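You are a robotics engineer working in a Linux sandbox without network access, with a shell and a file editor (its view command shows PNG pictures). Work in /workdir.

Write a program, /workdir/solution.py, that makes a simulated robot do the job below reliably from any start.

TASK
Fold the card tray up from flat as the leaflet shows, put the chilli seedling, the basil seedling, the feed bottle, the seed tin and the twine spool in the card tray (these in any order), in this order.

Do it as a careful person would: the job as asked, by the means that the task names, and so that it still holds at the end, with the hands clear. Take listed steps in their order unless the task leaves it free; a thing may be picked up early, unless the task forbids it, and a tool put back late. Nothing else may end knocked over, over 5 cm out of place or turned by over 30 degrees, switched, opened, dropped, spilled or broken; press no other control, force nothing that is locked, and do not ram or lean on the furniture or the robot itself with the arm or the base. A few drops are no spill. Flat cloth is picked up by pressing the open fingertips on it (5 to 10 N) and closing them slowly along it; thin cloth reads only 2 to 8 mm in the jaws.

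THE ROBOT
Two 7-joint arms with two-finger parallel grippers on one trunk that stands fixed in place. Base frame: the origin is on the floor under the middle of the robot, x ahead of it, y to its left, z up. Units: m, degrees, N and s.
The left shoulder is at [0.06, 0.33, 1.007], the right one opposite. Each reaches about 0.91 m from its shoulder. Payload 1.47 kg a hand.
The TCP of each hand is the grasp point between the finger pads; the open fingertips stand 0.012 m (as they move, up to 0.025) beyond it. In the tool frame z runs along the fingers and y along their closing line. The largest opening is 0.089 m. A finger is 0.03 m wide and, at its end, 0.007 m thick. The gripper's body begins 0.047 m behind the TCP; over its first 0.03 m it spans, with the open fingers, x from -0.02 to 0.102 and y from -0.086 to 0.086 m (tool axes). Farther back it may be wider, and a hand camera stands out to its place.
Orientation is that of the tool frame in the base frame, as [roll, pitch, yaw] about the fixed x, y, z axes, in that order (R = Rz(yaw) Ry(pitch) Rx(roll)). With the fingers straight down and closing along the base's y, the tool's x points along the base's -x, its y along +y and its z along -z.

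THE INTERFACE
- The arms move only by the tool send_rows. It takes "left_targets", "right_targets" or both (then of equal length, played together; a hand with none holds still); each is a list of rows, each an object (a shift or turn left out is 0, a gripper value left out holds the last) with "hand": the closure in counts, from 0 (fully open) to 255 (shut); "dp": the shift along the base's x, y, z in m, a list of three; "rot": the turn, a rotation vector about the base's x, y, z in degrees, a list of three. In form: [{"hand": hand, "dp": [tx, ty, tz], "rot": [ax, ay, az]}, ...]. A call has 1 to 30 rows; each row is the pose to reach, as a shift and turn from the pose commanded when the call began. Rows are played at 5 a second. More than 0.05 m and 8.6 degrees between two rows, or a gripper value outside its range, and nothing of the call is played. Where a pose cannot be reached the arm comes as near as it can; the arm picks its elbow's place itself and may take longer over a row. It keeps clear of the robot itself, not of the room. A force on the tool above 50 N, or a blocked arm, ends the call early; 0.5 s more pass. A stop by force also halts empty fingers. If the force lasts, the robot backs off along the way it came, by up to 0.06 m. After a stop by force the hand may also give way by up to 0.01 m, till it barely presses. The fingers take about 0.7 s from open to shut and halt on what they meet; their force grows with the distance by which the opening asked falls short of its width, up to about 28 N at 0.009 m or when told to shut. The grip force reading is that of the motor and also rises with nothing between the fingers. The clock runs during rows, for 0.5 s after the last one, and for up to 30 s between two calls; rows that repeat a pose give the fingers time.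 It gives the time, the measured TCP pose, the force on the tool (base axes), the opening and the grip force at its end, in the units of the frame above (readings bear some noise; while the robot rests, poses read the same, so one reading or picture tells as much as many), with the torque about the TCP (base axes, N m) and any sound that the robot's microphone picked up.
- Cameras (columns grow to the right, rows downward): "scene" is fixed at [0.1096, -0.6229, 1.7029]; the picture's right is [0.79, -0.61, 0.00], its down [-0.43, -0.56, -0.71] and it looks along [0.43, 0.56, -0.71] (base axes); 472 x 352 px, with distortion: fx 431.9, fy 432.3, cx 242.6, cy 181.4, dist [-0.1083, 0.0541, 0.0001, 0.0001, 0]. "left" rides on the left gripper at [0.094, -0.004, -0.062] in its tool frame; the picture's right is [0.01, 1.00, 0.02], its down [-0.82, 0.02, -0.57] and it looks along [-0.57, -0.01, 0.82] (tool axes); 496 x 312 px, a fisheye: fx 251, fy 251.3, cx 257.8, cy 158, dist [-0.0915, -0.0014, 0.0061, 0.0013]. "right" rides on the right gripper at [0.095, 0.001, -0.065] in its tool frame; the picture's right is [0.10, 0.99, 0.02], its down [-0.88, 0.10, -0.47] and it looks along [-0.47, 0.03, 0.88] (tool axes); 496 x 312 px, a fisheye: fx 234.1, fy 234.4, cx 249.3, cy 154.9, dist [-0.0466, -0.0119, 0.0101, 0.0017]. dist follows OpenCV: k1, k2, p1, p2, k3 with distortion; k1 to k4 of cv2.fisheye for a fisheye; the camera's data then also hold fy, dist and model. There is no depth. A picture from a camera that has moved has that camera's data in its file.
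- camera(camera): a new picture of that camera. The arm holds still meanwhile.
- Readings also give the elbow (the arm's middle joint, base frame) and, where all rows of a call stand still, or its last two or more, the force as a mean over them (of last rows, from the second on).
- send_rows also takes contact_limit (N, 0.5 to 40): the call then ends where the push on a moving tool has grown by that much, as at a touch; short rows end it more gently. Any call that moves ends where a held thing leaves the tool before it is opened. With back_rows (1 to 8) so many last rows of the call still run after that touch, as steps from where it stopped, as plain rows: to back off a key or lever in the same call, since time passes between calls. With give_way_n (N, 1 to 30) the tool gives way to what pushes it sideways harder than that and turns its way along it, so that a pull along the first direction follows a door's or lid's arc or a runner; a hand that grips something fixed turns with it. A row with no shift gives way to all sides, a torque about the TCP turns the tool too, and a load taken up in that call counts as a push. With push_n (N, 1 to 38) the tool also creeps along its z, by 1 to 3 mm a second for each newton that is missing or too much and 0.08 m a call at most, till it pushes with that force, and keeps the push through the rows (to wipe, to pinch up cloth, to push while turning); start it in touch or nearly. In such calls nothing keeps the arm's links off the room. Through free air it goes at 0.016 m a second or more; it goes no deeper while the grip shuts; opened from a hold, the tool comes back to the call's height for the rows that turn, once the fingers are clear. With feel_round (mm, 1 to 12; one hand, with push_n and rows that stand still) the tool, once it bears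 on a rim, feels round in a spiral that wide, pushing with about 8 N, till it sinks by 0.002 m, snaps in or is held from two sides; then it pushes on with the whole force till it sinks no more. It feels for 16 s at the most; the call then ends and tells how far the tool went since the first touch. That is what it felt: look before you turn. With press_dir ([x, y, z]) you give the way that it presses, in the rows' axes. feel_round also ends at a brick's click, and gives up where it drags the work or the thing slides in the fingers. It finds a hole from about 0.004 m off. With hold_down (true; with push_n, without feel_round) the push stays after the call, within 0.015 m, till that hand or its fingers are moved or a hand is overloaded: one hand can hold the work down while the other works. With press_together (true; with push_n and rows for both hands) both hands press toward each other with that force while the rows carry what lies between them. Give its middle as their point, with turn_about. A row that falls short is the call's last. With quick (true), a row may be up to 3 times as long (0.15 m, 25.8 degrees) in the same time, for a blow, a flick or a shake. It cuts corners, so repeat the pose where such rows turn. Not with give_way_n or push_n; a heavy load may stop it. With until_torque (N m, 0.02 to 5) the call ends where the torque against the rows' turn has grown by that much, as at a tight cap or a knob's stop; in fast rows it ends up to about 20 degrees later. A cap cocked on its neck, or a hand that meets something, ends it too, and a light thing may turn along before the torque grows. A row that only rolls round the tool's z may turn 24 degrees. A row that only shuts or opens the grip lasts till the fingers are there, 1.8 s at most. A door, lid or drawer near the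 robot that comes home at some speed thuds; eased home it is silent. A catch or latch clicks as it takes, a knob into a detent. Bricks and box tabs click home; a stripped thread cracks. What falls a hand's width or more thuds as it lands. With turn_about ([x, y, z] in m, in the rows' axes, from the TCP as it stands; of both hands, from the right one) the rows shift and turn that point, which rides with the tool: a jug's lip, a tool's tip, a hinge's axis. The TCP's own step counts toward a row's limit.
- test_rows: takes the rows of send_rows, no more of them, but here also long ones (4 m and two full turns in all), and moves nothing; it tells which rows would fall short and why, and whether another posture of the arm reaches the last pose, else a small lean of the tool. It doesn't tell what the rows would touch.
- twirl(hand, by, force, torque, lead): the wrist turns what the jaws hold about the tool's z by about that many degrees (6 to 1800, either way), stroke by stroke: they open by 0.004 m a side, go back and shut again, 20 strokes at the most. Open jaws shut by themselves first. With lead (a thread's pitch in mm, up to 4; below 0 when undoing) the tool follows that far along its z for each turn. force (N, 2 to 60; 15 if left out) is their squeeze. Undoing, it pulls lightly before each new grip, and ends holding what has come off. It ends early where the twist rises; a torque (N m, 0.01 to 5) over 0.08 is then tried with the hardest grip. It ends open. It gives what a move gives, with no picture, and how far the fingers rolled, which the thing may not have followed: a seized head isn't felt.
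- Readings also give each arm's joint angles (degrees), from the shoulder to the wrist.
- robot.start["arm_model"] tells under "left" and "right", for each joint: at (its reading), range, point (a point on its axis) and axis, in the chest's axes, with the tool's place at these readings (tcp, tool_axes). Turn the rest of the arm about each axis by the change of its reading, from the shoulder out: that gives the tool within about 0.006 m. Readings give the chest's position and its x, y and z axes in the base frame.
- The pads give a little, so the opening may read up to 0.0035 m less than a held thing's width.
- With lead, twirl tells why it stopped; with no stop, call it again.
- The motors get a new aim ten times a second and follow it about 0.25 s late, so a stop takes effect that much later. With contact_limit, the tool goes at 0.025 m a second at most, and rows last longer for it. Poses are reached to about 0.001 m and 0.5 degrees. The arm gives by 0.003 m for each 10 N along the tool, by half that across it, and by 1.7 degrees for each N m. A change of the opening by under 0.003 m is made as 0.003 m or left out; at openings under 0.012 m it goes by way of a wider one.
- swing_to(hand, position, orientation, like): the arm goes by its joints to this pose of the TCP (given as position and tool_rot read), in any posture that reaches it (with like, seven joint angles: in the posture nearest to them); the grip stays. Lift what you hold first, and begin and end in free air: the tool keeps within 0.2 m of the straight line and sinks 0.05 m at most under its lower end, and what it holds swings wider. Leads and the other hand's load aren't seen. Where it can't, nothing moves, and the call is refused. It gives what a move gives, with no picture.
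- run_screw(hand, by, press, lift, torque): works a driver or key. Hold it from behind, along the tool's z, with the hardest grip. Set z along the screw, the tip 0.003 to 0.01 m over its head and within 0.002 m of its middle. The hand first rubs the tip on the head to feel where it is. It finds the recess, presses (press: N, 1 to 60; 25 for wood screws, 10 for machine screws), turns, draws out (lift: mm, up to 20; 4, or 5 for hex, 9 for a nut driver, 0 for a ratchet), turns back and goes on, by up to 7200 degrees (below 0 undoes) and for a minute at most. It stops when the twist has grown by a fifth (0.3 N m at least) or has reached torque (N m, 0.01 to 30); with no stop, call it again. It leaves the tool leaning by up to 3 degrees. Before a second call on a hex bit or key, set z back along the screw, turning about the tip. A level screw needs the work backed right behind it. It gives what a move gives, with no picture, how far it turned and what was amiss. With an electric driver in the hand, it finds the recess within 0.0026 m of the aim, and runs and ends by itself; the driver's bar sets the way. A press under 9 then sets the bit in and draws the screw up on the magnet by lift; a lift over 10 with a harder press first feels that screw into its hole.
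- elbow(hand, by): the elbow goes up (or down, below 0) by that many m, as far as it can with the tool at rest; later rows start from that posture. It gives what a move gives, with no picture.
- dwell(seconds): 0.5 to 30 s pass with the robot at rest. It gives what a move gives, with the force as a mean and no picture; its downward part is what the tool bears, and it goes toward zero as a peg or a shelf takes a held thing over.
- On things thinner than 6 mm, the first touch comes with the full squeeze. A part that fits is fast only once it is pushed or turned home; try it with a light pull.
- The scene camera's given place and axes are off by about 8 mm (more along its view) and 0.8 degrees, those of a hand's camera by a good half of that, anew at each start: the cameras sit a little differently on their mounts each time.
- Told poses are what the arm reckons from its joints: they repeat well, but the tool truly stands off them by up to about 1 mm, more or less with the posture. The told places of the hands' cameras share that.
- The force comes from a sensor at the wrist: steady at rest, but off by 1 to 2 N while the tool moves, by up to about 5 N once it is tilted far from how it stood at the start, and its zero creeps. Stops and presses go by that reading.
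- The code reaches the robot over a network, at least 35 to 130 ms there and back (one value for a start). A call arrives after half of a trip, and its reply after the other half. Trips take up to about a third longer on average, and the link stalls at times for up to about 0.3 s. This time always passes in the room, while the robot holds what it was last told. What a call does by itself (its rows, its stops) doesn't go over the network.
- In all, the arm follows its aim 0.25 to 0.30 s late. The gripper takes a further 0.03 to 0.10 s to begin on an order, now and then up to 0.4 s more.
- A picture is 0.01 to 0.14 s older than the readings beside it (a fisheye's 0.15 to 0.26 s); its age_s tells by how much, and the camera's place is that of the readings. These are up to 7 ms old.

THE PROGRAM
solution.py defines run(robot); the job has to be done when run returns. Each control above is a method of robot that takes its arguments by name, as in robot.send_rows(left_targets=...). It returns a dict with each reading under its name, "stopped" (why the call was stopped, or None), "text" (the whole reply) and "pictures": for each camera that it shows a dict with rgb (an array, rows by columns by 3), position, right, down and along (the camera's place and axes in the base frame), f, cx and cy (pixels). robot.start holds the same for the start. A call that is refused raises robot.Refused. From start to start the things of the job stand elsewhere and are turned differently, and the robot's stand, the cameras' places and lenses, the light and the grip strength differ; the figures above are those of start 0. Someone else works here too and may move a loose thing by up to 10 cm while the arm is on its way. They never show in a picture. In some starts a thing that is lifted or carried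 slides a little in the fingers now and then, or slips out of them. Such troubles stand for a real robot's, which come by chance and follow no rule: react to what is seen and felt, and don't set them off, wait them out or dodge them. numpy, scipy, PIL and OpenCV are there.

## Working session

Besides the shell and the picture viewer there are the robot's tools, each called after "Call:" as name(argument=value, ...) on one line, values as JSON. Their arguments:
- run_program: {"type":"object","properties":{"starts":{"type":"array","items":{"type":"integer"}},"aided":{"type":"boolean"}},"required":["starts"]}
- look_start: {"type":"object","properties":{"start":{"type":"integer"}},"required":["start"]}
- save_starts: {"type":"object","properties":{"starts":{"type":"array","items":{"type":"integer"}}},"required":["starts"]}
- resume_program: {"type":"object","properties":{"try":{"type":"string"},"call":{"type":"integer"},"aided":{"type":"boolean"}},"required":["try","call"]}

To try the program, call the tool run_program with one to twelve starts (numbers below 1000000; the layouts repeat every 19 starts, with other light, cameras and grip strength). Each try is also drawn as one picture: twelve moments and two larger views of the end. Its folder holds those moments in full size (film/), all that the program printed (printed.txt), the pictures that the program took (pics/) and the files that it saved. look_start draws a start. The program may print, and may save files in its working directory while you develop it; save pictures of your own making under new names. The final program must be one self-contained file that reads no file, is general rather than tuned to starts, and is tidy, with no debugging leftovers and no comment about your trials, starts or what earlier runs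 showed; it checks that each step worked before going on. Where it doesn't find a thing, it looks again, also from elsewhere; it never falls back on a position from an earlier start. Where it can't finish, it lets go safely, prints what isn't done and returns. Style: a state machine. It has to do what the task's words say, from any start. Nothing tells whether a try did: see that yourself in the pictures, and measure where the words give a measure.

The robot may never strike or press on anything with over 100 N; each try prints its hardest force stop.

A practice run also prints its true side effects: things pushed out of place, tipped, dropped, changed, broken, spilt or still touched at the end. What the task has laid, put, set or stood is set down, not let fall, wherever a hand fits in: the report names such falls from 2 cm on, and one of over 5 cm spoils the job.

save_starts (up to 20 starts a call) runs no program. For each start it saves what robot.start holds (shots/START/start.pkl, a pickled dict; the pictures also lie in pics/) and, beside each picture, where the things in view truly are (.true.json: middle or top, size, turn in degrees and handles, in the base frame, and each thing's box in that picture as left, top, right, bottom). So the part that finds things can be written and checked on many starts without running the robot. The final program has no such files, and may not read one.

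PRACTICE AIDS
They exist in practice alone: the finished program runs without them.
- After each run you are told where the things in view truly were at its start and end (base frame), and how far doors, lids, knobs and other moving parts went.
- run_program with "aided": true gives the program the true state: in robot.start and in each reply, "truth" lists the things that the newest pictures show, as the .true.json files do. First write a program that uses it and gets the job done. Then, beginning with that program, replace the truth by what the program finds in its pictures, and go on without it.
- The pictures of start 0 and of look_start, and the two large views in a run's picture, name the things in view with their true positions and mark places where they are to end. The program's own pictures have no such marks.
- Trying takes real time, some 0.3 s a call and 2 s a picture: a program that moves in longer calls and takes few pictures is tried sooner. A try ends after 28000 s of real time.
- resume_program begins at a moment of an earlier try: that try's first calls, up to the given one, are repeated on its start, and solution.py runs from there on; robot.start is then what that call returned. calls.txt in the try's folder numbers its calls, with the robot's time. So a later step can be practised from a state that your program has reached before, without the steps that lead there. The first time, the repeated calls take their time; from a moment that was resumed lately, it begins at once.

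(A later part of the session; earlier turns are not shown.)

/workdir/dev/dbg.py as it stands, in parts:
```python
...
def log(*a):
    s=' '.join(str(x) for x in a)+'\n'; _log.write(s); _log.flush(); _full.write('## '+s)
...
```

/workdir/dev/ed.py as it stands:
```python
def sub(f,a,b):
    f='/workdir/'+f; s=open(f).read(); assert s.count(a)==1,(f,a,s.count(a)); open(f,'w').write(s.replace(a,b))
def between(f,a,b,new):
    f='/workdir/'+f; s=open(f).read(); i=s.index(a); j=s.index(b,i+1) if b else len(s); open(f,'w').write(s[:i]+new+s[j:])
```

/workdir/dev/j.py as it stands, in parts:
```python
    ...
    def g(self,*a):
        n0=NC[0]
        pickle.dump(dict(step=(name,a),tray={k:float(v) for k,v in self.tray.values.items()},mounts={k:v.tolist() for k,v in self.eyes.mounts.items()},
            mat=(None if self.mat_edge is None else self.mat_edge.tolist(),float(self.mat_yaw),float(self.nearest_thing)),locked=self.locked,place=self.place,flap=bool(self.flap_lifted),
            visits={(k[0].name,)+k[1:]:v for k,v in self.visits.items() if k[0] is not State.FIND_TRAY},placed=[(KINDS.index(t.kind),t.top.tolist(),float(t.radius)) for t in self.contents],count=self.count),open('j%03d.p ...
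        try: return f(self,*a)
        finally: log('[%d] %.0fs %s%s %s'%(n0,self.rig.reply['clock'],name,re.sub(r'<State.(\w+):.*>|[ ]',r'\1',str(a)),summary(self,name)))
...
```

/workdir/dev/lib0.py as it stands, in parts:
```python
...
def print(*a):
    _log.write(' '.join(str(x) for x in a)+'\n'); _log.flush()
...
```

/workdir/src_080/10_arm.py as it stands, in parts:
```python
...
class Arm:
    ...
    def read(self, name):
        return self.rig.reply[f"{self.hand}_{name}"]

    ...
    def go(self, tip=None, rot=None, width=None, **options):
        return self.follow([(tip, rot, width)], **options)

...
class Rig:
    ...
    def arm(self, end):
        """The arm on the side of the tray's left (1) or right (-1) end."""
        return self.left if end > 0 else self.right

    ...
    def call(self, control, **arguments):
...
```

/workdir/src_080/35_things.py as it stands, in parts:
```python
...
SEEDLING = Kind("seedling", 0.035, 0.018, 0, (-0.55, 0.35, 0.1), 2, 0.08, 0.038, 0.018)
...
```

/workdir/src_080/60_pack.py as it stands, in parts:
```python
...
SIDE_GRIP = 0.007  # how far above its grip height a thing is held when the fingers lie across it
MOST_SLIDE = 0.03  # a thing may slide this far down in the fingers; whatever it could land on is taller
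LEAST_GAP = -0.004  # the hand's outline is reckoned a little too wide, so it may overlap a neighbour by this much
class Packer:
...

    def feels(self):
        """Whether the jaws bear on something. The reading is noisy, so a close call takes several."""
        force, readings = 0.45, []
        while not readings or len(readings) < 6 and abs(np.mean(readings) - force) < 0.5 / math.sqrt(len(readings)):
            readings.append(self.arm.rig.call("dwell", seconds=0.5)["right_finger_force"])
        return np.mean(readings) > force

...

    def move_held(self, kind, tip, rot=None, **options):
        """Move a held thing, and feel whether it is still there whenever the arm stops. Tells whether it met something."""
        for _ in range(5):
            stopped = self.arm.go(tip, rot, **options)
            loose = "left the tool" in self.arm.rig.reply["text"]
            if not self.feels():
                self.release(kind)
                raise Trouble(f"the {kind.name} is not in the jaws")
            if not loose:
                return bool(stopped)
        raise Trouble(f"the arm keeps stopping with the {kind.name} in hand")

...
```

```bash
cd /workdir; for k in "feed bottle" "seed tin" "twine spool"; do echo $k; cat runs/0[678]*/log.txt 2>/dev/null | grep -o "pick(.,) $k w0.03[0-9]* [0-9.]*N" | awk '{print $NF+0}' | sort -n | tr '\n' ' '; echo; done; dev/fl 080_start36111 88 102 's/\| .*tNone//' | cut -c1-200; dev/fl 080_start26606 106 114 's/\| .*tNone//' | cut -c1-250
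```

```text
feed bottle
3.3 3.5 3.6 3.7 3.8 3.9 4 4.1 4.1 4.2 4.2 4.3 4.4 4.4 4.4 4.5 4.5 4.7 4.7 4.7 4.9 5 5.3 5.5 5.7 5.7 5.9 5.9 6 6.1 6.2 6.3 6.3 6.4 6.4 6.4 6.5 6.5 6.6 6.6 6.6 6.7 6.7 6.7 6.8 6.8 6.9 6.9 6.9 7 7.1 7.1 7.1 7.3 7.3 7.3 7.3 7.3 7.5 7.5 7.6 7.7 7.7 7.7 7.8 7.9 7.9 8 8 8 8.1 8.2 8.3 8.4 8.4 8.5 8.7 8.8 9.1 9.3 9.4 9.4 9.7 9.7 9.8 10 10.3 10.4 10.4 10.7 10.9 10.9 11.5 11.5 13.8 14.6 26.3 26.4 26.7 
seed tin
4.1 5.3 5.4 5.6 5.8 6 15.7 16.1 16.1 16.2 16.2 16.3 16.4 16.5 16.5 16.6 16.6 17.1 17.1 17.1 17.3 17.4 17.4 17.4 17.4 17.4 17.5 17.5 17.5 17.5 17.6 17.6 17.6 17.6 17.6 17.6 17.7 17.7 17.7 17.7 17.8 17.8 17.8 17.8 18 18 18 18 18 18 18.1 18.1 18.1 18.1 18.1 18.2 18.2 18.3 18.3 18.3 18.4 18.6 18.9 18.9 22 28.1 
twine spool
3.7 3.7 3.8 5.7 5.8 5.8 5.9 14.4 14.4 15.9 15.9 16 16 16.1 16.2 16.2 16.7 16.9 16.9 17 17 17.1 17.1 17.1 17.1 17.2 17.2 17.2 17.2 17.3 17.3 17.3 17.4 17.4 17.4 17.4 17.5 17.5 17.5 17.5 17.5 17.5 17.5 17.6 17.6 17.6 17.6 17.6 17.6 17.7 17.7 17.7 17.7 17.8 17.8 17.8 17.8 17.8 17.8 17.8 17.8 17.8 17.9 17.9 17.9 17.9 17.9 17.9 18 18 18 18 18 18.1 18.1 18.1 18.2 18.3 18.3 18.3 18.5 18.5 18.6 18.6 26.6 
88 left t=180.6 p[0.4146 0.1832 0.749 ] F[-12.0, 2.4, -3.5] w0.0 g17.7 q[  6   8  16 146  -4  28 104]  
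89 left t=182.4 p[0.4267 0.1806 0.7704] F[-12.0, 2.7, 2.8] w0.0 g18.1 q[  5   6  16 143  -3  33 102]  
90 left t=184.3 p[0.4538 0.1753 0.7852] F[0.2, 0.4, -0.4] w0.0 g17.8 q[  5   7  16 138  -4  35 102]  
91 left t=185.9 p[0.429  0.1797 0.8156] F[0.2, 0.4, -0.6] w0.0 g18.3 q[  6  -2  17 142   1  39 100]  
92 left t=188.2 p[0.5684 0.3233 0.9148] F[-0.1, 0.3, -0.2] w0.089 g0.0 q[ -4  10   5 112  -1  59  82]  
93 dwell right t=189.2 p[0.553  0.1336 0.7407] F[8.6, -2.0, 29.9] w0.0 g16.1 q[ 35  46   8  90   2  32 140]  
95 left t=192.4 p[0.4191 0.2695 0.7452] F[0.4, 0.3, -0.3] w0.0 g16.3 q[  0   4  10 151  -2  24  88]  
96 left t=197.2 p[0.5183 0.2475 0.7582] F[-14.6, 3.5, 16.8] w0.0 g15.4 q[  2  18   8 129  -4  35  91]  
97 left t=198.2 p[0.5225 0.2467 0.7592] F[0.1, 0.7, 5.8] w0.0 g16.0 q[  1  18   9 128  -4  35  90]  ['stopped in row 1 (right hand): the force on the tool passed its limit at 67 N (the readings are fr
98 right t=202.2 p[ 0.4197 -0.2195  0.933 ] F[-0.6, 0.2, -0.5] w0.0 g15.6 q[ 19 -17  -2 136   0  61 107]  
99 left t=203.0 p[0.5227 0.2466 0.7599] F[-1.5, -0.2, 4.1] w0.0 g16.6 q[  2  18   8 128  -4  36  91]  
100 left t=206.4 p[0.4193 0.4811 0.9337] F[-0.2, 0.4, -0.3] w0.0 g16.1 q[-14 -15  -8 134  -3  61  70]  
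101 left t=209.8 p[0.5677 0.2505 0.9148] F[0.3, -0.1, -0.2] w0.089 g0.0 q[  4  11   5 111  -1  59   0]  
102 dwell right t=210.9 p[ 0.4205 -0.2188  0.9335] F[0.1, -0.3, -0.1] w0.0 g15.3 q[ 19 -17  -2 136   0  61 107]  
106 left t=214.4 p[0.3241 0.0747 0.7375] F[-10.2, -0.9, 7.9] w0.0 g22.2 q[  1   9  41 150 -12  24 160]  
107 left t=216.0 p[0.3241 0.0748 0.7375] F[-14.9, -1.1, 8.4] w0.0 g22.7 q[  1   9  41 150 -12  25 159]  
108 left t=217.8 p[0.3296 0.077  0.756 ] F[-11.0, -3.8, -1.2] w0.0 g22.2 q[ -1   5  43 149  -5  28 153]  
109 left t=219.6 p[0.3438 0.0814 0.7761] F[-8.5, -1.1, 2.2] w0.0 g22.3 q[ -2   2  42 147  -1  32 148]  
110 left t=221.4 p[0.3663 0.0881 0.7892] F[-4.2, 0.0, -0.8] w0.0 g22.6 q[ -3   1  41 144  -1  35 146]  
111 left t=222.9 p[0.3493 0.0816 0.8172] F[0.6, 0.1, -0.1] w0.0 g22.4 q[ -1  -6  42 145   7  40 142]  ['left hand out of reach, approached as far as the arm can: row 5 (row 5: the arm would meet the o
112 left t=223.7 p[0.3488 0.0816 0.8173] F[0.5, 0.1, -0.2] w0.0 g22.4 q[ -1  -7  42 145   7  40 142]  ['left hand out of reach, approached as far as the arm can: row 1 (row 1: the arm would meet the o
113 right t=225.1 p[0.4782 0.1033 0.7433] F[-2.5, -2.3, 7.5] w0.0 g22.1 q[ 28  38  17 103   4  35 110]  
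114 right t=229.0 p[ 0.4197 -0.2208  0.934 ] F[-0.1, -0.2, 0.1] w0.0 g22.7 q[ 11 -18   5 136   2  61 106]  
```

```bash
cd /workdir; for f in runs/0[5-8]*/log.txt; do grep -A2 "passed its limit at" $f | tr '\n' ' ' | sed -E "s/\['stopped in row [0-9]+//g; s/: the force on the tool passed its limit at//g; s/\(the readings[^]]*\]//g" | cut -c1-230 | sed "s|^|${f:5:16} |; s/$/\n/"; done; dev/fl 080_start36111 97 97 's/\| .*tNone//' ; grep "^97 " runs/080_start36111/full.txt
```

```text
050_start13/log.   [279] right  (left hand) 50 N  [279] [-0.008  0.058] z-0.0000 F [-0.5 -1.2  6.4] w 0.0 g 22.5 bw=88 fw=87 rbe=92 riw=65 row=85 rwt=40 [280] [-0.003  0.062] z-0.0000 F [ 0.5 -1.4  0.3] w 0.0 g 22.4 bw=88 fw=87 rbe=92 riw=65 row=8

053_start199/log   [256] right  (left hand) 50 N  [249] 551s roll_end(-1,) e1.6,0.1,0.4 rwt=13(95) riw=2(48) s0.93 While rolling an inner wall in: the right arm's move was stopped by a hard push --   [349] right  (left hand) 50 N  [342] 774s roll_

057_start114007/   [232] right  (left hand) 50 N  [227] 493s roll_end(-1,) e0.2,-1.2,0.1 rwt=18(70) riw=3(108) s0.95 While rolling an inner wall in: the right arm's move was stopped by a hard push 

057_start133008/   [340] left  (right hand) 50 N  [335] 710s roll_end(1,) e-0.7,1.3,0.6 low=40(89) lwt=18(75) liw=3(96) s0.94 While rolling an inner wall in: the left arm's move was stopped by a hard push --   [376] left  (right hand) 50 N  [370] 

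057_start19000/l   [322] left  (right hand) 50 N  [317] 686s roll_end(1,) e-0.7,-0.3,0.6 low=40(90) lwt=18(73) liw=4(108) s0.94 While rolling an inner wall in: the left arm's move was stopped by a hard push 

061_start418002/   [60] left  (left hand) 50 N  [52] 125s swivel() at [0.405  0.1521] 36 s0.94 While turning the tray square: the left arm's move was stopped by a hard push --   [77] left  (left hand) 50 N  [70] 166s swivel() at [0.412  0.1565] 32

062_start703008/   [318] left  (right hand) 50 N  [309] 674s roll_end(1,)  s0.93 While rolling an inner wall in: the left arm's move was stopped by a hard push 

062_start741002/   [59] left  (left hand) 50 N  [51] 126s swivel() at [0.4049 0.1527] 35 s0.94 While turning the tray square: the left arm's move was stopped by a hard push --   [77] left  (left hand) 67 N  [69] 167s swivel() at [0.4133 0.1579] 30

065_start741002/   [115] left  (left hand) 52 N  0.008 STOP [0.327  0.3173 0.7358] ok 0.004 ok [0.4824 0.3446 0.7358] ok 

069_start195/log   [234] right  (left hand) 50 N  [230] 510s roll_end(-1,) e-0.4,-1.8,-0.4 rwt=19(99) riw=3(37) s0.95 While rolling an inner wall in: the right arm's move was stopped by a hard push 

069_start198/log   [251] right  (left hand) 50 N  [247] 533s roll_end(-1,) e-0.2,-1.5,0.4 rwt=18(98) riw=2(38) s0.95 While rolling an inner wall in: the right arm's move was stopped by a hard push 

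073_start17101/l   [356] left  (right hand) 50 N  [335] 738s roll_end(1,) low=90 lwt=88 liw=92 s0.93 While rolling an inner wall in: the left arm's move was stopped by a hard push --   [504] left  (left hand) 50 N  [503] 1072s square_wall(1,1)  s0

075_start17101/l   [464] left  (left hand) 50 N  [463] 986s square_wall(-1,1) e0.3,-1.0,0.1 s0.83 While setting a long wall upright: the left arm's move was stopped by a hard push 

080_start36111/l   [97] left  (right hand) 67 N  [94] 198s crease_wall(-1,)  s1.00 While creasing a long wall: the left arm's move was stopped by a hard push 

97 left t=198.2 p[0.5225 0.2467 0.7592] F[0.1, 0.7, 5.8] w0.0 g16.0 q[  1  18   9 128  -4  35  90]  ['stopped in row 1 (right hand): the force on the tool passed its limit at 67 N (the readings are fr
97 send_rows left t=198.2 p[0.5225 0.2467 0.7592] F[0.1, 0.7, 5.8] w0.0 g16.0 q[  1  18   9 128  -4  35  90] |  None None tNone ['stopped in row 1 (right hand): the force on the tool passed its limit at 67 N (the readings are from after the stop); the commanded pose is now the measured one']
```

```bash
cd /workdir; python3 - <<'E'
import re,glob,collections
import numpy as np
for d in sorted(glob.glob('runs/07[23]_*')+glob.glob('runs/080_*')):
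    L=open(d+'/full.txt').read().split('\n'); rows=[]; out=[]
    for i,l in enumerate(L):
        m=re.match(r'(\d+) (send_rows|dwell) (\w+) t=(\S+) p\[(.*?)\] F(\[.*?\]) w(\S+) g(\S+)',l)
        if m: rows.append((int(m[1]),m[2],m[3],np.array([float(x) for x in m[5].split()]),eval(m[6])))
        m=re.match(r'## \[(\d+)\] \d+s crease_wall',l)
        if m:
            r=[x for x in rows if x[0]>int(m[1])]
            dw=[x for x in r if x[1]=='dwell']
            out.append('%s>%s R%s'%tuple(','.join('%.0f'%v for v in f) for f in (r[1][4],r[2][4],dw[0][4] if dw else [])))
    print(d[5:],' | '.join(out))
E
```

```text
072_start760000 -13,3,15>-13,3,16 R8,-3,28 | 2,-2,13>2,-2,20 R-9,4,33
072_start779001 -14,3,16>-14,5,15 R8,-2,29 | 2,-0,14>2,-0,21 R-9,3,34
072_start798002 -14,3,20>-10,3,14 R10,0,32 | 1,3,18>4,4,23 R-10,1,33
072_start817003 -14,2,18>-13,3,16 R9,-0,31 | 2,0,16>2,0,24 R-10,1,35
072_start836004 -14,0,19>-13,1,14 R9,1,31 | 1,2,16>2,2,23 R-10,0,35
072_start855005 -15,3,16>-14,4,14 R9,-2,29 | 2,-1,14>2,0,21 R-9,2,34
072_start874006 -15,0,20>-14,1,15 R10,3,32 | 1,6,16>2,7,22 R-9,-3,34
072_start893007 -14,1,18>-11,1,14 R10,0,32 | 3,2,16>2,4,25 R-10,0,35
072_start912008 -12,1,17>-8,-0,13 R10,1,32 | 3,4,15>4,4,22 R-10,-0,34
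072_start931009 -15,4,17>-11,3,12 R10,-2,29 | 2,-0,14>2,0,21 R-9,3,34
072_start950010 -15,2,18>-13,2,15 R10,1,31 | 1,1,17>4,1,21 R-10,1,34
072_start969011 -12,4,17>-11,4,17 R9,-2,29 | 3,-0,14>2,1,22 R-10,3,34
073_start11417 -15,-0,16>-15,-1,16 R8,2,31 | 2,5,15>2,8,22 R-10,-3,35
073_start13318 -12,2,16>-9,1,13 R8,0,30 | 2,2,15>3,3,22 R-10,-1,34
073_start15200 -13,2,13>-13,3,14 R8,-3,28 | 1,-2,14>2,-2,20 R-10,3,34
073_start17101 -12,3,16>-12,4,18 R8,-2,29 | 2,-0,13>2,1,20 R-10,2,34
073_start19002 -13,3,20>-8,3,13 R10,0,32 | 2,2,16>3,4,24 R-10,0,34
073_start1912 -14,1,18>-12,1,16 R10,0,32 | 2,2,16>4,3,22 R-10,-0,35
073_start20903 -14,1,18>-11,2,14 R10,0,31 | 1,-0,15>2,1,23 R-11,-0,35
073_start22804 -12,2,18>-12,4,19 R10,0,30 | 2,1,15>4,2,23 R-10,1,34
073_start3813 -12,2,19>-8,3,13 R9,-0,32 | 2,1,18>4,2,23 R-10,0,34
073_start5714 -14,2,17>-14,3,18 R10,-1,31 | 2,0,16>2,1,23 R-10,0,34
073_start7615 -13,2,18>-9,2,14 R9,-2,30 | 1,-1,14>3,-2,20 R-9,4,34
073_start9516 -13,3,15>-11,2,12 R9,-3,32 | 2,0,15>2,1,23 R-10,3,34
080_start24705 -13,4,15>-14,4,17 R9,-2,29 | 3,-0,14>2,1,21 R-10,2,34
080_start26606 -15,3,21>-13,4,17 R10,2,32 | 3,5,16>4,7,23 R-9,-3,34
080_start28507 -14,2,18>-13,1,13 R10,1,32 | 3,2,16>4,2,22 R-10,0,34
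080_start30408 -12,0,18>-7,0,13 R10,2,30 | 3,2,15>1,3,25 R-11,-2,36
080_start32309 -15,4,17>-14,4,16 R8,-3,30 | 3,-1,13>2,-2,20 R-10,4,35
080_start34210 -15,2,20>-11,1,15 R10,-0,32 | 2,2,15>4,2,23 R-9,1,34
080_start36111 -15,4,17>0,1,6 R | 2,-1,13>2,-1,20 R-9,3,35
080_start38012 -14,2,18>-13,4,16 R10,1,31 | 2,2,15>3,4,22 R-10,1,34
080_start39913 -14,1,20>-12,2,14 R10,0,31 | 2,1,17>4,0,24 R-10,1,35
080_start41814 -14,2,18>-13,4,16 R10,-0,31 | 3,-0,15>4,1,22 R-10,1,34
080_start43715 -12,2,16>-12,2,16 R8,-2,29 | 2,-1,13>2,-2,20 R-9,4,35
080_start45616 -13,3,17>-11,2,14 R10,-2,31 | 2,-1,15>3,-1,21 R-10,3,34
```

```bash
cd /workdir/dev && python3 - <<'E'
from ed import *
s=open('/workdir/src/60_pack.py').read()
a=s.index('    def feels(self):'); b=s.index('    def move_held(')
s=s[:a]+'''    def grip_force(self):
        return self.arm.rig.call("dwell", seconds=0.5)["right_finger_force"]

    def feels(self):
        """Whether there is anything in the jaws. The reading is noisy, so a light hold may take several to show."""
        return any(self.grip_force() > EMPTY_JAWS for _ in range(8))

    def close_to(self, width):
        """Close the jaws to an opening; gives the force that they settle on."""
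        self.arm.go(width=width + 0.0056)  # the jaws make no fine steps, so each opening is reached from a wider one
        self.arm.go(width=width)
        readings = [self.grip_force()]
        while len(readings) < 7 and EMPTY_JAWS < np.mean(readings) < FIRM_GRIP:
            readings.append(self.grip_force())
        return np.median(readings)

    def close_on(self, kind):
        """Close a millimetre at a time until a thing is held: a seedling lightly, for its thin pot stands no more."""
        self.arm.carrying, width = True, kind.width + 0.002
        least, most = (LIGHT_GRIP, FIRM_GRIP) if kind is SEEDLING else (FIRM_GRIP, math.inf)
        for _ in range(18):
            force = self.close_to(width)
            if least < force < most or width < 0.028:
                break
            if force <= least:
                width -= 0.001

'''+s[b:]
s=s.replace('MOST_SLIDE = ','EMPTY_JAWS, LIGHT_GRIP, FIRM_GRIP = 0.35, 0.85, 4.5  # grip force readings\nMOST_SLIDE = ')
open('/workdir/src/60_pack.py','w').write(s)
E
cd /workdir; cat > dev/x8.py <<'E'
def trial(j):
    g=j.rig; arm=g.right; p=j.packer; ct=p.close_to; out=[]
    def c(w):
        t=g.reply['clock']; f=ct(w); out.append('%.0f:%.1f'%(w*1e3,f)); return f
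    p.close_to=c
    for k in range(25):
        out.clear(); p.close_on(SEEDLING) if k<3 else None
        if k>=3:
            w=0.036-0.00004*k
            for _ in range(8):
                f=c(w)
                if 0.85<f<4.5: break
                if f<=0.85: w-=0.001
        log(*out[-4:],'then %.1f'%np.mean([p.grip_force() for _ in range(5)]))
    arm.go(width=0.05)
E
dev/mk dev/saved.py dev/x8.py dev/j.py
```

```text
(no output)
```

Call:
resume_program(try="080_start39913", call=439)

```text
start 39913: the program ran to its end; ended at 1687 s after 724 calls; force stops 0; side effects: the hand isn't clear of order chilli; picture: runs/083_start39913/film.png
truly, at the start (base frame, m): card tray middle [0.363, 0.24, 0.74], turned -113.0 degrees; chilli seedling middle [0.363, -0.068, 0.783], turned 40.0 degrees; card tray inside top [0.367, 0.238, 0.742], turned -113.0 degrees; basil seedling middle [0.4, -0.149, 0.783], turned 53.0 degrees; feed bottle middle [0.537, -0.066, 0.785], turned -114.0 degrees; seed tin middle [0.442, -0.083, 0.767], turned 41.0 degrees; twine spool middle [0.495, -0.152, 0.77], turned -29.0 degrees; card tray back wall middle [0.454, 0.202, 0.74], turned to 0.0 degrees (shut 90.0, open 0.0); card tray left back ear middle [0.507, 0.334, 0.74], turned to 0.0 degrees (shut 90.0, open 0.0); card tray left outer wall middle [0.418, 0.372, 0.74], turned to 0.0 degrees (shut 90.0, open 0.0); card tray left wall top middle [0.43, 0.401, 0.74], turned to 0.0 degrees (shut 90.0, open 0.0); leaflet middle [0.735, 0.202, 0.871], turned -84.0 degrees; card tray left inner wall middle [0.442, 0.429, 0.74], turned to 0.0 degrees (shut 90.0, open 0.0); card tray right back ear middle [0.398, 0.071, 0.74], turned to 0.0 degrees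 (shut 90.0, open 0.0); card tray front wall middle [0.273, 0.277, 0.74], turned to 0.0 degrees (shut 90.0, open 0.0); parts board middle [0.448, -0.109, 0.743], turned -88.0 degrees
truly, at the end (base frame, m): card tray middle [0.42, 0.13, 0.74], turned -91.0 degrees; chilli seedling middle [0.365, -0.071, 0.783], turned 33.0 degrees; card tray inside top [0.424, 0.13, 0.742], turned -91.0 degrees; basil seedling middle [0.457, 0.185, 0.778], turned 145.0 degrees; feed bottle middle [0.537, -0.066, 0.785], turned -114.0 degrees; seed tin middle [0.442, -0.083, 0.767], turned 41.0 degrees; twine spool middle [0.495, -0.152, 0.77], turned -29.0 degrees; parts board middle [0.448, -0.109, 0.743], turned -88.0 degrees; card tray right outer wall middle [0.419, 0.015, 0.768], turned to 89.5 degrees (shut 90.0, open 0.0); card tray right wall top middle [0.419, 0.019, 0.796], turned to 87.3 degrees (shut 90.0, open 0.0); card tray right inner wall middle [0.419, 0.023, 0.769], turned to 91.9 degrees (shut 90.0, open 0.0); card tray front wall middle [0.35, 0.131, 0.768], turned to 89.4 degrees (shut 90.0, open 0.0); card tray back wall middle [0.49, 0.129, 0.768], turned to 89.4 degrees (shut 90.0, open 0.0); card tray left wall top middle [0.421, 0.242, 0.796], turned to 89.2 degrees (shut 90.0, open 0.0); card tray left outer wall middle [0.421, 0.245, 0.768], turned to 89.5 degrees (shut 90.0, open 0.0); card tray left inner wall middle [0.421, 0.238, 0.769], turned to 90.1 degrees (shut 90.0, open 0.0)
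truly, parts that move: card tray back wall turns from 90 (shut) to 0 (open) degrees: 0 at the start, 0 to 89.4 on the way, 89.4 at the end; card tray left back ear turns from 90 (shut) to 0 (open) degrees: 0 at the start, 0 to 0 on the way, 0 at the end; card tray left outer wall turns from 90 (shut) to 0 (open) degrees: 0 at the start, 0 to 89.5 on the way, 89.5 at the end; card tray left wall top turns from 90 (shut) to 0 (open) degrees: 0 at the start, 0 to 89.2 on the way, 89.2 at the end; card tray left inner wall turns from 90 (shut) to 0 (open) degrees: 0 at the start, 0 to 90.1 on the way, 90.1 at the end; card tray right back ear turns from 90 (shut) to 0 (open) degrees: 0 at the start, 0 to 0 on the way, 0 at the end; card tray front wall turns from 90 (shut) to 0 (open) degrees: 0 at the start, 0 to 89.4 on the way, 89.4 at the end; card tray right outer wall turns from 90 (shut) to 0 (open) degrees: 89.5 at the start, 89.5 to 89.5 on the way, 89.5 at the end
```

```bash
cd /workdir; grep -v "^  \[" runs/083_start39913/log.txt; grep -c "left the tool" runs/083_start39913/log.txt
```

```text
35:0.1 34:0.2 33:0.6 32:1.2 then 1.1
35:0.0 34:0.6 33:0.8 32:1.4 then 1.2
37:0.0 36:0.1 35:0.3 34:0.9 then 0.9
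36:0.1 35:0.1 34:0.7 33:0.9 then 0.8
36:0.0 35:0.0 34:0.9 then 0.7
35:0.1 34:0.7 33:0.7 32:1.5 then 1.5
35:0.1 34:0.3 33:0.8 32:1.4 then 1.3
35:0.1 34:0.1 33:0.7 32:1.5 then 1.4
35:0.1 34:0.2 33:0.8 32:1.7 then 1.8
36:0.0 35:0.0 34:1.1 then 0.8
36:0.0 35:0.1 34:0.7 33:1.0 then 1.1
36:0.0 35:0.1 34:0.9 then 0.9
36:0.0 35:0.0 34:0.7 33:0.9 then 1.1
35:0.0 34:0.1 33:0.7 32:1.2 then 1.1
34:0.1 33:0.0 32:0.8 31:1.3 then 1.5
34:0.1 33:0.2 32:0.8 31:1.4 then 1.4
35:0.0 34:0.0 33:0.3 32:1.1 then 1.2
35:0.0 34:0.0 33:1.2 then 0.9
35:0.1 34:0.1 33:0.9 then 0.8
34:0.0 33:0.0 32:0.7 31:1.7 then 1.7
35:0.0 34:0.1 33:1.1 then 1.0
35:0.1 34:0.1 33:0.7 32:1.0 then 1.2
35:0.0 34:0.0 33:1.1 then 0.8
34:0.1 33:0.5 32:0.8 31:1.8 then 2.0
35:0.1 34:0.0 33:0.9 then 1.1
12
```

```bash
cd /workdir; rm -rf src_084; cp -r src src_084; dev/mk dev/j.py; python3 -c "print([1900*(25+i)+(13+i)%19 for i in range(12)])"
```

```text
[47513, 49414, 51315, 53216, 55117, 57018, 58900, 60801, 62702, 64603, 66504, 68405]
```

Call:
run_program(starts=[47513,49414,51315,53216,55117,57018,58900,60801,62702,64603,66504,68405])

```text
start 47513: the program ran to its end; ended at 1293 s after 722 calls; force stops 0; side effects: none; picture: runs/084_start47513/film.png
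truly, at the start (base frame, m): card tray middle [0.363, 0.24, 0.74], turned -112.0 degrees; chilli seedling middle [0.363, -0.068, 0.783], turned 40.0 degrees; card tray inside top [0.367, 0.238, 0.742], turned -112.0 degrees; basil seedling middle [0.4, -0.149, 0.783], turned 53.0 degrees; feed bottle middle [0.537, -0.066, 0.785], turned -114.0 degrees; seed tin middle [0.442, -0.082, 0.767], turned 41.0 degrees; twine spool middle [0.495, -0.152, 0.77], turned -29.0 degrees; parts board middle [0.448, -0.109, 0.743], turned -88.0 degrees; card tray right back ear middle [0.398, 0.072, 0.74], turned to 0.0 degrees (shut 90.0, open 0.0); card tray right inner wall middle [0.285, 0.051, 0.74], turned to 0.0 degrees (shut 90.0, open 0.0); card tray right wall top middle [0.297, 0.079, 0.74], turned to 0.0 degrees (shut 90.0, open 0.0); card tray right outer wall middle [0.309, 0.108, 0.74], turned to 0.0 degrees (shut 90.0, open 0.0); card tray back wall middle [0.454, 0.203, 0.74], turned to 0.0 degrees (shut 90.0, open 0.0); card tray front wall middle [0.273, 0.278, 0.74], turned to 0.0 degrees (shut 90.0, open 0.0); card tray left outer wall middle [0.418, 0.372, 0.74], turned to 0.0 degrees (shut 90.0, open 0.0); card tray left back ear middle [0.507, 0.335, 0.74], turned to 0.0 degrees (shut 90.0, open 0.0)
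truly, at the end (base frame, m): card tray middle [0.418, 0.129, 0.74], turned -91.0 degrees; chilli seedling middle [0.381, 0.185, 0.778], turned 39.0 degrees; card tray inside top [0.422, 0.129, 0.742], turned -91.0 degrees; basil seedling middle [0.455, 0.183, 0.778], turned 144.0 degrees; feed bottle middle [0.418, 0.133, 0.78], turned -26.0 degrees; seed tin middle [0.454, 0.075, 0.762], turned 40.0 degrees; twine spool middle [0.381, 0.077, 0.765], turned -31.0 degrees; parts board middle [0.448, -0.109, 0.743], turned -88.0 degrees; card tray right wall top middle [0.417, 0.018, 0.796], turned to 89.0 degrees (shut 90.0, open 0.0); card tray left wall top middle [0.419, 0.241, 0.796], turned to 87.6 degrees (shut 90.0, open 0.0); card tray right outer wall middle [0.417, 0.015, 0.768], turned to 89.5 degrees (shut 90.0, open 0.0); card tray left outer wall middle [0.419, 0.244, 0.768], turned to 89.5 degrees (shut 90.0, open 0.0); card tray right inner wall middle [0.417, 0.022, 0.769], turned to 90.3 degrees (shut 90.0, open 0.0); card tray left inner wall middle [0.419, 0.237, 0.769], turned to 91.6 degrees (shut 90.0, open 0.0); seed cloth middle [0.645, -0.301, 0.763], its own corners [[0.544, -0.288, 0.753], [0.62, -0.312, 0.74], [0.738, -0.313, 0.74], [0.635, -0.262, 0.777]], 14% lying open; card tray back wall middle [0.488, 0.129, 0.768], turned to 89.4 degrees (shut 90.0, open 0.0)
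truly, parts that move: card tray right back ear turns from 90 (shut) to 0 (open) degrees: 0 at the start, -72.7 to 167.2 on the way, 89.6 at the end; card tray right inner wall turns from 90 (shut) to 0 (open) degrees: 0 at the start, -3.9 to 109.7 on the way, 90.3 at the end; card tray right wall top turns from 90 (shut) to 0 (open) degrees: 0 at the start, 0 to 98.8 on the way, 89 at the end; card tray right outer wall turns from 90 (shut) to 0 (open) degrees: 0 at the start, 0 to 90.5 on the way, 89.5 at the end; card tray back wall turns from 90 (shut) to 0 (open) degrees: 0 at the start, 0 to 159.2 on the way, 89.4 at the end; card tray front wall turns from 90 (shut) to 0 (open) degrees: 0 at the start, 0 to 159.9 on the way, 89.4 at the end; card tray left outer wall turns from 90 (shut) to 0 (open) degrees: 0 at the start, 0 to 89.9 on the way, 89.5 at the end; card tray left back ear turns from 90 (shut) to 0 (open) degrees: 0 at the start, -72.7 to 171.7 on the way, 89.6 at the end

start 49414: the program ran to its end; ended at 1303 s after 715 calls; force stops 0; side effects: none; picture: runs/084_start49414/film.png
truly, at the start (base frame, m): card tray middle [0.404, 0.235, 0.74], turned -103.0 degrees; chilli seedling middle [0.385, -0.088, 0.787], turned -43.0 degrees; card tray inside top [0.408, 0.234, 0.742], turned -103.0 degrees; basil seedling middle [0.441, -0.162, 0.787], turned -120.0 degrees; feed bottle middle [0.536, -0.095, 0.786], turned 169.0 degrees; seed tin middle [0.472, -0.077, 0.767], turned -9.0 degrees; twine spool middle [0.522, -0.168, 0.77], turned -56.0 degrees; parts board middle [0.467, -0.125, 0.743], turned -91.0 degrees; card tray back wall middle [0.493, 0.215, 0.74], turned to 0.0 degrees (shut 90.0, open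 0.0); card tray front wall middle [0.316, 0.255, 0.74], turned to 0.0 degrees (shut 90.0, open 0.0); card tray right back ear middle [0.461, 0.08, 0.74], turned to 0.0 degrees (shut 90.0, open 0.0); card tray right outer wall middle [0.374, 0.097, 0.74], turned to 0.0 degrees (shut 90.0, open 0.0); card tray left back ear middle [0.521, 0.352, 0.74], turned to 0.0 degrees (shut 90.0, open 0.0); card tray left outer wall middle [0.435, 0.373, 0.74], turned to 0.0 degrees (shut 90.0, open 0.0); card tray right wall top middle [0.367, 0.068, 0.74], turned to 0.0 degrees (shut 90.0, open 0.0); card tray left wall top middle [0.441, 0.402, 0.74], turned to 0.0 degrees (shut 90.0, open 0.0)
truly, at the end (base frame, m): card tray middle [0.432, 0.118, 0.74], turned -92.0 degrees; chilli seedling middle [0.463, 0.173, 0.782], turned -54.0 degrees; card tray inside top [0.436, 0.118, 0.742], turned -92.0 degrees; basil seedling middle [0.402, 0.175, 0.782], turned -112.0 degrees; feed bottle middle [0.431, 0.121, 0.781], turned -103.0 degrees; seed tin middle [0.461, 0.064, 0.762], turned -11.0 degrees; twine spool middle [0.398, 0.065, 0.765], turned 32.0 degrees; parts board middle [0.467, -0.125, 0.743], turned -91.0 degrees; card tray right wall top middle [0.428, 0.007, 0.794], turned to 89.1 degrees (shut 90.0, open 0.0); card tray right outer wall middle [0.428, 0.004, 0.767], turned to 89.5 degrees (shut 90.0, open 0.0); card tray right inner wall middle [0.428, 0.011, 0.768], turned to 90.1 degrees (shut 90.0, open 0.0); card tray left wall top middle [0.436, 0.229, 0.794], turned to 88.1 degrees (shut 90.0, open 0.0); card tray left outer wall middle [0.436, 0.233, 0.767], turned to 89.5 degrees (shut 90.0, open 0.0); seed cloth middle [0.636, -0.338, 0.763], its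 own corners [[0.537, -0.318, 0.753], [0.611, -0.347, 0.74], [0.728, -0.356, 0.74], [0.629, -0.298, 0.777]], 14% lying open; card tray left inner wall middle [0.436, 0.226, 0.768], turned to 91.1 degrees (shut 90.0, open 0.0); card tray back wall middle [0.496, 0.116, 0.767], turned to 89.4 degrees (shut 90.0, open 0.0)
truly, parts that move: card tray back wall turns from 90 (shut) to 0 (open) degrees: 0 at the start, 0 to 158.5 on the way, 89.4 at the end; card tray front wall turns from 90 (shut) to 0 (open) degrees: 0 at the start, 0 to 159.9 on the way, 89.4 at the end; card tray right back ear turns from 90 (shut) to 0 (open) degrees: 0 at the start, -70.9 to 169.2 on the way, 89.6 at the end; card tray right outer wall turns from 90 (shut) to 0 (open) degrees: 0 at the start, 0 to 90.5 on the way, 89.5 at the end; card tray left back ear turns from 90 (shut) to 0 (open) degrees: 0 at the start, -70.9 to 172 on the way, 89.6 at the end; card tray left outer wall turns from 90 (shut) to 0 (open) degrees: 0 at the start, 0 to 90.2 on the way, 89.5 at the end; card tray right wall top turns from 90 (shut) to 0 (open) degrees: 0 at the start, 0 to 99 on the way, 89.1 at the end; card tray left wall top turns from 90 (shut) to 0 (open) degrees: 0 at the start, -0.1 to 99 on the way, 88.1 at the end

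start 51315: the program ran to its end; ended at 1320 s after 710 calls; force stops 0; side effects: none; picture: runs/084_start51315/film.png
truly, at the start (base frame, m): card tray middle [0.555, 0.192, 0.74], turned -114.0 degrees; chilli seedling middle [0.434, -0.116, 0.782], turned 19.0 degrees; card tray inside top [0.559, 0.19, 0.741], turned -114.0 degrees; basil seedling middle [0.478, -0.186, 0.782], turned -71.0 degrees; feed bottle middle [0.568, -0.1, 0.783], turned 58.0 degrees; seed tin middle [0.515, -0.099, 0.766], turned -48.0 degrees; twine spool middle [0.539, -0.162, 0.769], turned -153.0 degrees; parts board middle [0.501, -0.139, 0.742], turned -86.0 degrees; card tray right front ear middle [0.412, 0.112, 0.74], turned to 0.0 degrees (shut 90.0, open 0.0); card tray front wall middle [0.464, 0.232, 0.74], turned to 0.0 degrees (shut 90.0, open 0.0); card tray right outer wall middle [0.502, 0.073, 0.74], turned to 0.0 degrees (shut 90.0, open 0.0); seed cloth middle [0.63, -0.407, 0.762], its own corners [[0.539, -0.362, 0.752], [0.603, -0.409, 0.739], [0.715, -0.448, 0.739], [0.633, -0.366, 0.776]], 14% lying open; card tray right wall top middle [0.489, 0.045, 0.74], turned to 0.0 degrees (shut 90.0, open 0.0); card tray right inner wall middle [0.477, 0.018, 0.74], turned to 0.0 degrees (shut 90.0, open 0.0); card tray left front ear middle [0.518, 0.351, 0.74], turned to 0.0 degrees (shut 90.0, open 0.0); card tray right back ear middle [0.591, 0.032, 0.74], turned to 0.0 degrees (shut 90.0, open 0.0)
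truly, at the end (base frame, m): card tray middle [0.486, 0.122, 0.74], turned -107.0 degrees; chilli seedling middle [0.537, 0.155, 0.777], turned 56.0 degrees; card tray inside top [0.49, 0.12, 0.741], turned -107.0 degrees; basil seedling middle [0.462, 0.178, 0.777], turned -88.0 degrees; feed bottle middle [0.486, 0.125, 0.778], turned 130.0 degrees; seed tin middle [0.509, 0.066, 0.761], turned -15.0 degrees; twine spool middle [0.434, 0.088, 0.764], turned 170.0 degrees; parts board middle [0.501, -0.139, 0.742], turned -86.0 degrees; card tray right wall top middle [0.457, 0.027, 0.794], turned to 87.1 degrees (shut 90.0, open 0.0); card tray right outer wall middle [0.456, 0.024, 0.767], turned to 89.5 degrees (shut 90.0, open 0.0); card tray right inner wall middle [0.458, 0.03, 0.768], turned to 92.1 degrees (shut 90.0, open 0.0); card tray left wall top middle [0.514, 0.216, 0.794], turned to 88.9 degrees (shut 90.0, open 0.0); card tray left outer wall middle [0.515, 0.22, 0.767], turned to 89.5 degrees (shut 90.0, open 0.0); card tray left inner wall middle [0.513, 0.213, 0.767], turned to 90.3 degrees (shut 90.0, open 0.0); seed cloth middle [0.63, -0.407, 0.762], its own corners [[0.539, -0.362, 0.752], [0.603, -0.409, 0.739], [0.715, -0.448, 0.739], [0.633, -0.366, 0.776]], 14% lying open; card tray front wall middle [0.416, 0.142, 0.767], turned to 89.4 degrees (shut 90.0, open 0.0)
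truly, parts that move: card tray right front ear turns from 90 (shut) to 0 (open) degrees: 0 at the start, -73.4 to 171.4 on the way, 89.6 at the end; card tray front wall turns from 90 (shut) to 0 (open) degrees: 0 at the start, 0 to 159.4 on the way, 89.4 at the end; card tray right outer wall turns from 90 (shut) to 0 (open) degrees: 0 at the start, 0 to 90.5 on the way, 89.5 at the end; card tray right wall top turns from 90 (shut) to 0 (open) degrees: 0 at the start, 0 to 99.5 on the way, 87.1 at the end; card tray right inner wall turns from 90 (shut) to 0 (open) degrees: 0 at the start, -5.1 to 104.9 on the way, 92.1 at the end; card tray left front ear turns from 90 (shut) to 0 (open) degrees: 0 at the start, -73.4 to 172 on the way, 89.6 at the end; card tray right back ear turns from 90 (shut) to 0 (open) degrees: 0 at the start, -71.5 to 165.8 on the way, 89.6 at the end; card tray left outer wall turns from 90 (shut) to 0 (open) degrees: 0 at the start, 0 to 90.5 on the way, 89.5 at the end

start 53216: the program ran to its end; ended at 1243 s after 708 calls; force stops 0; side effects: none; picture: runs/084_start53216/film.png
truly, at the start (base frame, m): card tray middle [0.466, 0.203, 0.731], turned -103.0 degrees; chilli seedling middle [0.361, -0.097, 0.773], turned -74.0 degrees; card tray inside top [0.47, 0.202, 0.733], turned -103.0 degrees; basil seedling middle [0.378, -0.192, 0.773], turned -31.0 degrees; feed bottle middle [0.517, -0.126, 0.775], turned -171.0 degrees; seed tin middle [0.433, -0.112, 0.757], turned -39.0 degrees; twine spool middle [0.466, -0.192, 0.762], turned 137.0 degrees; card tray front wall middle [0.376, 0.224, 0.731], turned to 0.0 degrees (shut 90.0, open 0.0); card tray back wall middle [0.557, 0.181,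 0.731], turned to 0.0 degrees (shut 90.0, open 0.0); card tray right outer wall middle [0.437, 0.079, 0.731], turned to 0.0 degrees (shut 90.0, open 0.0); parts board middle [0.432, -0.151, 0.734], turned -98.0 degrees; card tray right front ear middle [0.348, 0.102, 0.731], turned to 0.0 degrees (shut 90.0, open 0.0); card tray right wall top middle [0.43, 0.048, 0.731], turned to 0.0 degrees (shut 90.0, open 0.0); card tray right back ear middle [0.526, 0.06, 0.731], turned to 0.0 degrees (shut 90.0, open 0.0); card tray left outer wall middle [0.495, 0.327, 0.731], turned to 0.0 degrees (shut 90.0, open 0.0); card tray right inner wall middle [0.423, 0.018, 0.731], turned to 0.0 degrees (shut 90.0, open 0.0)
truly, at the end (base frame, m): card tray middle [0.434, 0.088, 0.731], turned -102.0 degrees; chilli seedling middle [0.476, 0.129, 0.768], turned -151.0 degrees; card tray inside top [0.437, 0.087, 0.733], turned -102.0 degrees; basil seedling middle [0.412, 0.141, 0.768], turned -45.0 degrees; feed bottle middle [0.434, 0.092, 0.77], turned -93.0 degrees; seed tin middle [0.455, 0.036, 0.752], turned -35.0 degrees; twine spool middle [0.393, 0.049, 0.757], turned 125.0 degrees; parts board middle [0.432, -0.151, 0.734], turned -98.0 degrees; card tray right wall top middle [0.413, -0.006, 0.787], turned to 85.8 degrees (shut 90.0, open 0.0); card tray right outer wall middle [0.412, -0.009, 0.76], turned to 89.5 degrees (shut 90.0, open 0.0); card tray right inner wall middle [0.414, -0.002, 0.76], turned to 93.4 degrees (shut 90.0, open 0.0); seed cloth middle [0.603, -0.394, 0.754], its own corners [[0.508, -0.359, 0.744], [0.577, -0.399, 0.731], [0.692, -0.426, 0.731], [0.602, -0.353, 0.768]], 14% lying open; card tray left wall top middle [0.454, 0.182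, 0.787], turned to 89.1 degrees (shut 90.0, open 0.0); card tray left outer wall middle [0.455, 0.185, 0.76], turned to 89.5 degrees (shut 90.0, open 0.0); card tray left inner wall middle [0.454, 0.178, 0.76], turned to 90.2 degrees (shut 90.0, open 0.0); card tray back wall middle [0.497, 0.074, 0.759], turned to 89.4 degrees (shut 90.0, open 0.0)
truly, parts that move: card tray front wall turns from 90 (shut) to 0 (open) degrees: 0 at the start, 0 to 159.9 on the way, 89.4 at the end; card tray back wall turns from 90 (shut) to 0 (open) degrees: 0 at the start, 0 to 160.1 on the way, 89.4 at the end; card tray right outer wall turns from 90 (shut) to 0 (open) degrees: 0 at the start, 0 to 90.4 on the way, 89.5 at the end; card tray right front ear turns from 90 (shut) to 0 (open) degrees: 0 at the start, -74.7 to 171.3 on the way, 89.6 at the end; card tray right wall top turns from 90 (shut) to 0 (open) degrees: 0 at the start, 0 to 98.7 on the way, 85.8 at the end; card tray right back ear turns from 90 (shut) to 0 (open) degrees: 0 at the start, -75.4 to 164.7 on the way, 89.6 at the end; card tray left outer wall turns from 90 (shut) to 0 (open) degrees: 0 at the start, 0 to 90.3 on the way, 89.5 at the end; card tray right inner wall turns from 90 (shut) to 0 (open) degrees: 0 at the start, -5 to 109.4 on the way, 93.4 at the end

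start 55117: the program ran to its end; ended at 1192 s after 642 calls; force stops 0; side effects: none; picture: runs/084_start55117/film.png
truly, at the start (base frame, m): card tray middle [0.577, 0.19, 0.738], turned -74.0 degrees; chilli seedling middle [0.51, -0.128, 0.783], turned -158.0 degrees; card tray inside top [0.581, 0.192, 0.74], turned -74.0 degrees; basil seedling middle [0.564, -0.199, 0.783], turned 11.0 degrees; feed bottle middle [0.688, -0.088, 0.781], turned -15.0 degrees; seed tin middle [0.588, -0.118, 0.765], turned 14.0 degrees; twine spool middle [0.647, -0.173, 0.767], turned 157.0 degrees; card tray left front ear middle [0.441, 0.305, 0.738], turned to 0.0 degrees (shut 90.0, open 0.0); card tray front wall middle [0.48, 0.163, 0.738], turned to 0.0 degrees (shut 90.0, open 0.0); card tray left outer wall middle [0.537, 0.33, 0.738], turned to 0.0 degrees (shut 90.0, open 0.0); card tray left wall top middle [0.528, 0.36, 0.738], turned to 0.0 degrees (shut 90.0, open 0.0); card tray left inner wall middle [0.52, 0.388, 0.738], turned to 0.0 degrees (shut 90.0, open 0.0); card tray left back ear middle [0.631, 0.359, 0.738], turned to 0.0 degrees (shut 90.0, open 0.0); card tray back wall middle [0.673, 0.218, 0.738], turned to 0.0 degrees (shut 90.0, open 0.0); parts board middle [0.604, -0.147, 0.74], turned -80.0 degrees; card tray right front ear middle [0.522, 0.021, 0.738], turned to 0.0 degrees (shut 90.0, open 0.0)
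truly, at the end (base frame, m): card tray middle [0.475, 0.066, 0.738], turned -73.0 degrees; chilli seedling middle [0.42, 0.11, 0.778], turned -142.0 degrees; card tray inside top [0.479, 0.067, 0.74], turned -73.0 degrees; basil seedling middle [0.496, 0.134, 0.778], turned 34.0 degrees; feed bottle middle [0.476, 0.069, 0.777], turned 92.0 degrees; seed tin middle [0.531, 0.021, 0.761], turned 30.0 degrees; twine spool middle [0.455, 0.0, 0.763], turned 173.0 degrees; card tray right wall top middle [0.508, -0.044, 0.792], turned to 88.0 degrees (shut 90.0, open 0.0); card tray right outer wall middle [0.509, -0.048, 0.765], turned to 89.5 degrees (shut 90.0, open 0.0); card tray right inner wall middle [0.507, -0.041, 0.766], turned to 91.2 degrees (shut 90.0, open 0.0); parts board middle [0.604, -0.147, 0.74], turned -80.0 degrees; card tray front wall middle [0.405, 0.045, 0.765], turned to 89.4 degrees (shut 90.0, open 0.0); card tray left wall top middle [0.442, 0.177, 0.792], turned to 87.4 degrees (shut 90.0, open 0.0); card tray left outer wall middle [0.441, 0.18, 0.765], turned to 89.5 degrees (shut 90.0, open 0.0); card tray left inner wall middle [0.443, 0.173, 0.766], turned to 91.8 degrees (shut 90.0, open 0.0); card tray back wall middle [0.545, 0.087, 0.765], turned to 89.4 degrees (shut 90.0, open 0.0)
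truly, parts that move: card tray left front ear turns from 90 (shut) to 0 (open) degrees: 0 at the start, -74.7 to 172 on the way, 89.6 at the end; card tray front wall turns from 90 (shut) to 0 (open) degrees: 0 at the start, 0 to 159.8 on the way, 89.4 at the end; card tray left outer wall turns from 90 (shut) to 0 (open) degrees: 0 at the start, 0 to 89.8 on the way, 89.5 at the end; card tray left wall top turns from 90 (shut) to 0 (open) degrees: 0 at the start, 0 to 98.5 on the way, 87.4 at the end; card tray left inner wall turns from 90 (shut) to 0 (open) degrees: 0 at the start, -3.7 to 108.2 on the way, 91.8 at the end; card tray left back ear turns from 90 (shut) to 0 (open) degrees: 0 at the start, -70.9 to 172 on the way, 89.6 at the end; card tray back wall turns from 90 (shut) to 0 (open) degrees: 0 at the start, 0 to 158.6 on the way, 89.4 at the end; card tray right front ear turns from 90 (shut) to 0 (open) degrees: 0 at the start, -74.7 to 171.8 on the way, 89.6 at the end

start 57018: the program ran to its end; ended at 1374 s after 717 calls; force stops 0; side effects: none; picture: runs/084_start57018/film.png
truly, at the start (base frame, m): card tray middle [0.557, 0.212, 0.732], turned -55.0 degrees; chilli seedling middle [0.516, -0.129, 0.775], turned -10.0 degrees; card tray inside top [0.561, 0.215, 0.734], turned -55.0 degrees; basil seedling middle [0.559, -0.211, 0.775], turned 115.0 degrees; feed bottle middle [0.67, -0.111, 0.776], turned 142.0 degrees; seed tin middle [0.597, -0.107, 0.76], turned -67.0 degrees; twine spool middle [0.648, -0.189, 0.763], turned 0.0 degrees; card tray left front ear middle [0.403, 0.265, 0.732], turned to 0.0 degrees (shut 90.0, open 0.0); card tray left outer wall middle [0.479, 0.322, 0.732],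 turned to 0.0 degrees (shut 90.0, open 0.0); card tray front wall middle [0.479, 0.156, 0.732], turned to 0.0 degrees (shut 90.0, open 0.0); card tray left wall top middle [0.46, 0.348, 0.732], turned to 0.0 degrees (shut 90.0, open 0.0); card tray left inner wall middle [0.442, 0.374, 0.732], turned to 0.0 degrees (shut 90.0, open 0.0); parts board middle [0.588, -0.152, 0.735], turned -80.0 degrees; card tray left back ear middle [0.558, 0.375, 0.732], turned to 0.0 degrees (shut 90.0, open 0.0); card tray back wall middle [0.636, 0.268, 0.732], turned to 0.0 degrees (shut 90.0, open 0.0); card tray right front ear middle [0.557, 0.049, 0.732], turned to 0.0 degrees (shut 90.0, open 0.0)
truly, at the end (base frame, m): card tray middle [0.478, 0.076, 0.732], turned -82.0 degrees; chilli seedling middle [0.437, 0.117, 0.77], turned -3.0 degrees; card tray inside top [0.482, 0.077, 0.734], turned -82.0 degrees; basil seedling middle [0.506, 0.129, 0.77], turned 139.0 degrees; feed bottle middle [0.477, 0.078, 0.77], turned -120.0 degrees; seed tin middle [0.518, 0.033, 0.755], turned -44.0 degrees; twine spool middle [0.45, 0.024, 0.758], turned -12.0 degrees; card tray right wall top middle [0.492, -0.026, 0.79], turned to 86.9 degrees (shut 90.0, open 0.0); card tray right outer wall middle [0.493, -0.029, 0.761], turned to 89.5 degrees (shut 90.0, open 0.0); parts board middle [0.588, -0.152, 0.735], turned -80.0 degrees; card tray right inner wall middle [0.492, -0.022, 0.762], turned to 92.3 degrees (shut 90.0, open 0.0); card tray front wall middle [0.411, 0.067, 0.761], turned to 89.4 degrees (shut 90.0, open 0.0); card tray left wall top middle [0.463, 0.178, 0.79], turned to 88.8 degrees (shut 90.0, open 0.0); card tray left outer wall middle [0.463, 0.181,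 0.761], turned to 89.5 degrees (shut 90.0, open 0.0); card tray left inner wall middle [0.464, 0.174, 0.761], turned to 90.4 degrees (shut 90.0, open 0.0); card tray back wall middle [0.545, 0.085, 0.761], turned to 89.4 degrees (shut 90.0, open 0.0)
truly, parts that move: card tray left front ear turns from 90 (shut) to 0 (open) degrees: 0 at the start, -74.5 to 172 on the way, 89.6 at the end; card tray left outer wall turns from 90 (shut) to 0 (open) degrees: 0 at the start, 0 to 90 on the way, 89.5 at the end; card tray front wall turns from 90 (shut) to 0 (open) degrees: 0 at the start, 0 to 159.7 on the way, 89.4 at the end; card tray left wall top turns from 90 (shut) to 0 (open) degrees: 0 at the start, 0 to 99 on the way, 88.8 at the end; card tray left inner wall turns from 90 (shut) to 0 (open) degrees: 0 at the start, -4.6 to 106.6 on the way, 90.4 at the end; card tray left back ear turns from 90 (shut) to 0 (open) degrees: 0 at the start, -71.5 to 172 on the way, 89.6 at the end; card tray back wall turns from 90 (shut) to 0 (open) degrees: 0 at the start, 0 to 158.8 on the way, 89.4 at the end; card tray right front ear turns from 90 (shut) to 0 (open) degrees: 0 at the start, -74.5 to 171.8 on the way, 89.6 at the end

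start 58900: the program ran to its end; ended at 1333 s after 706 calls; force stops 0; side effects: none; picture: runs/084_start58900/film.png
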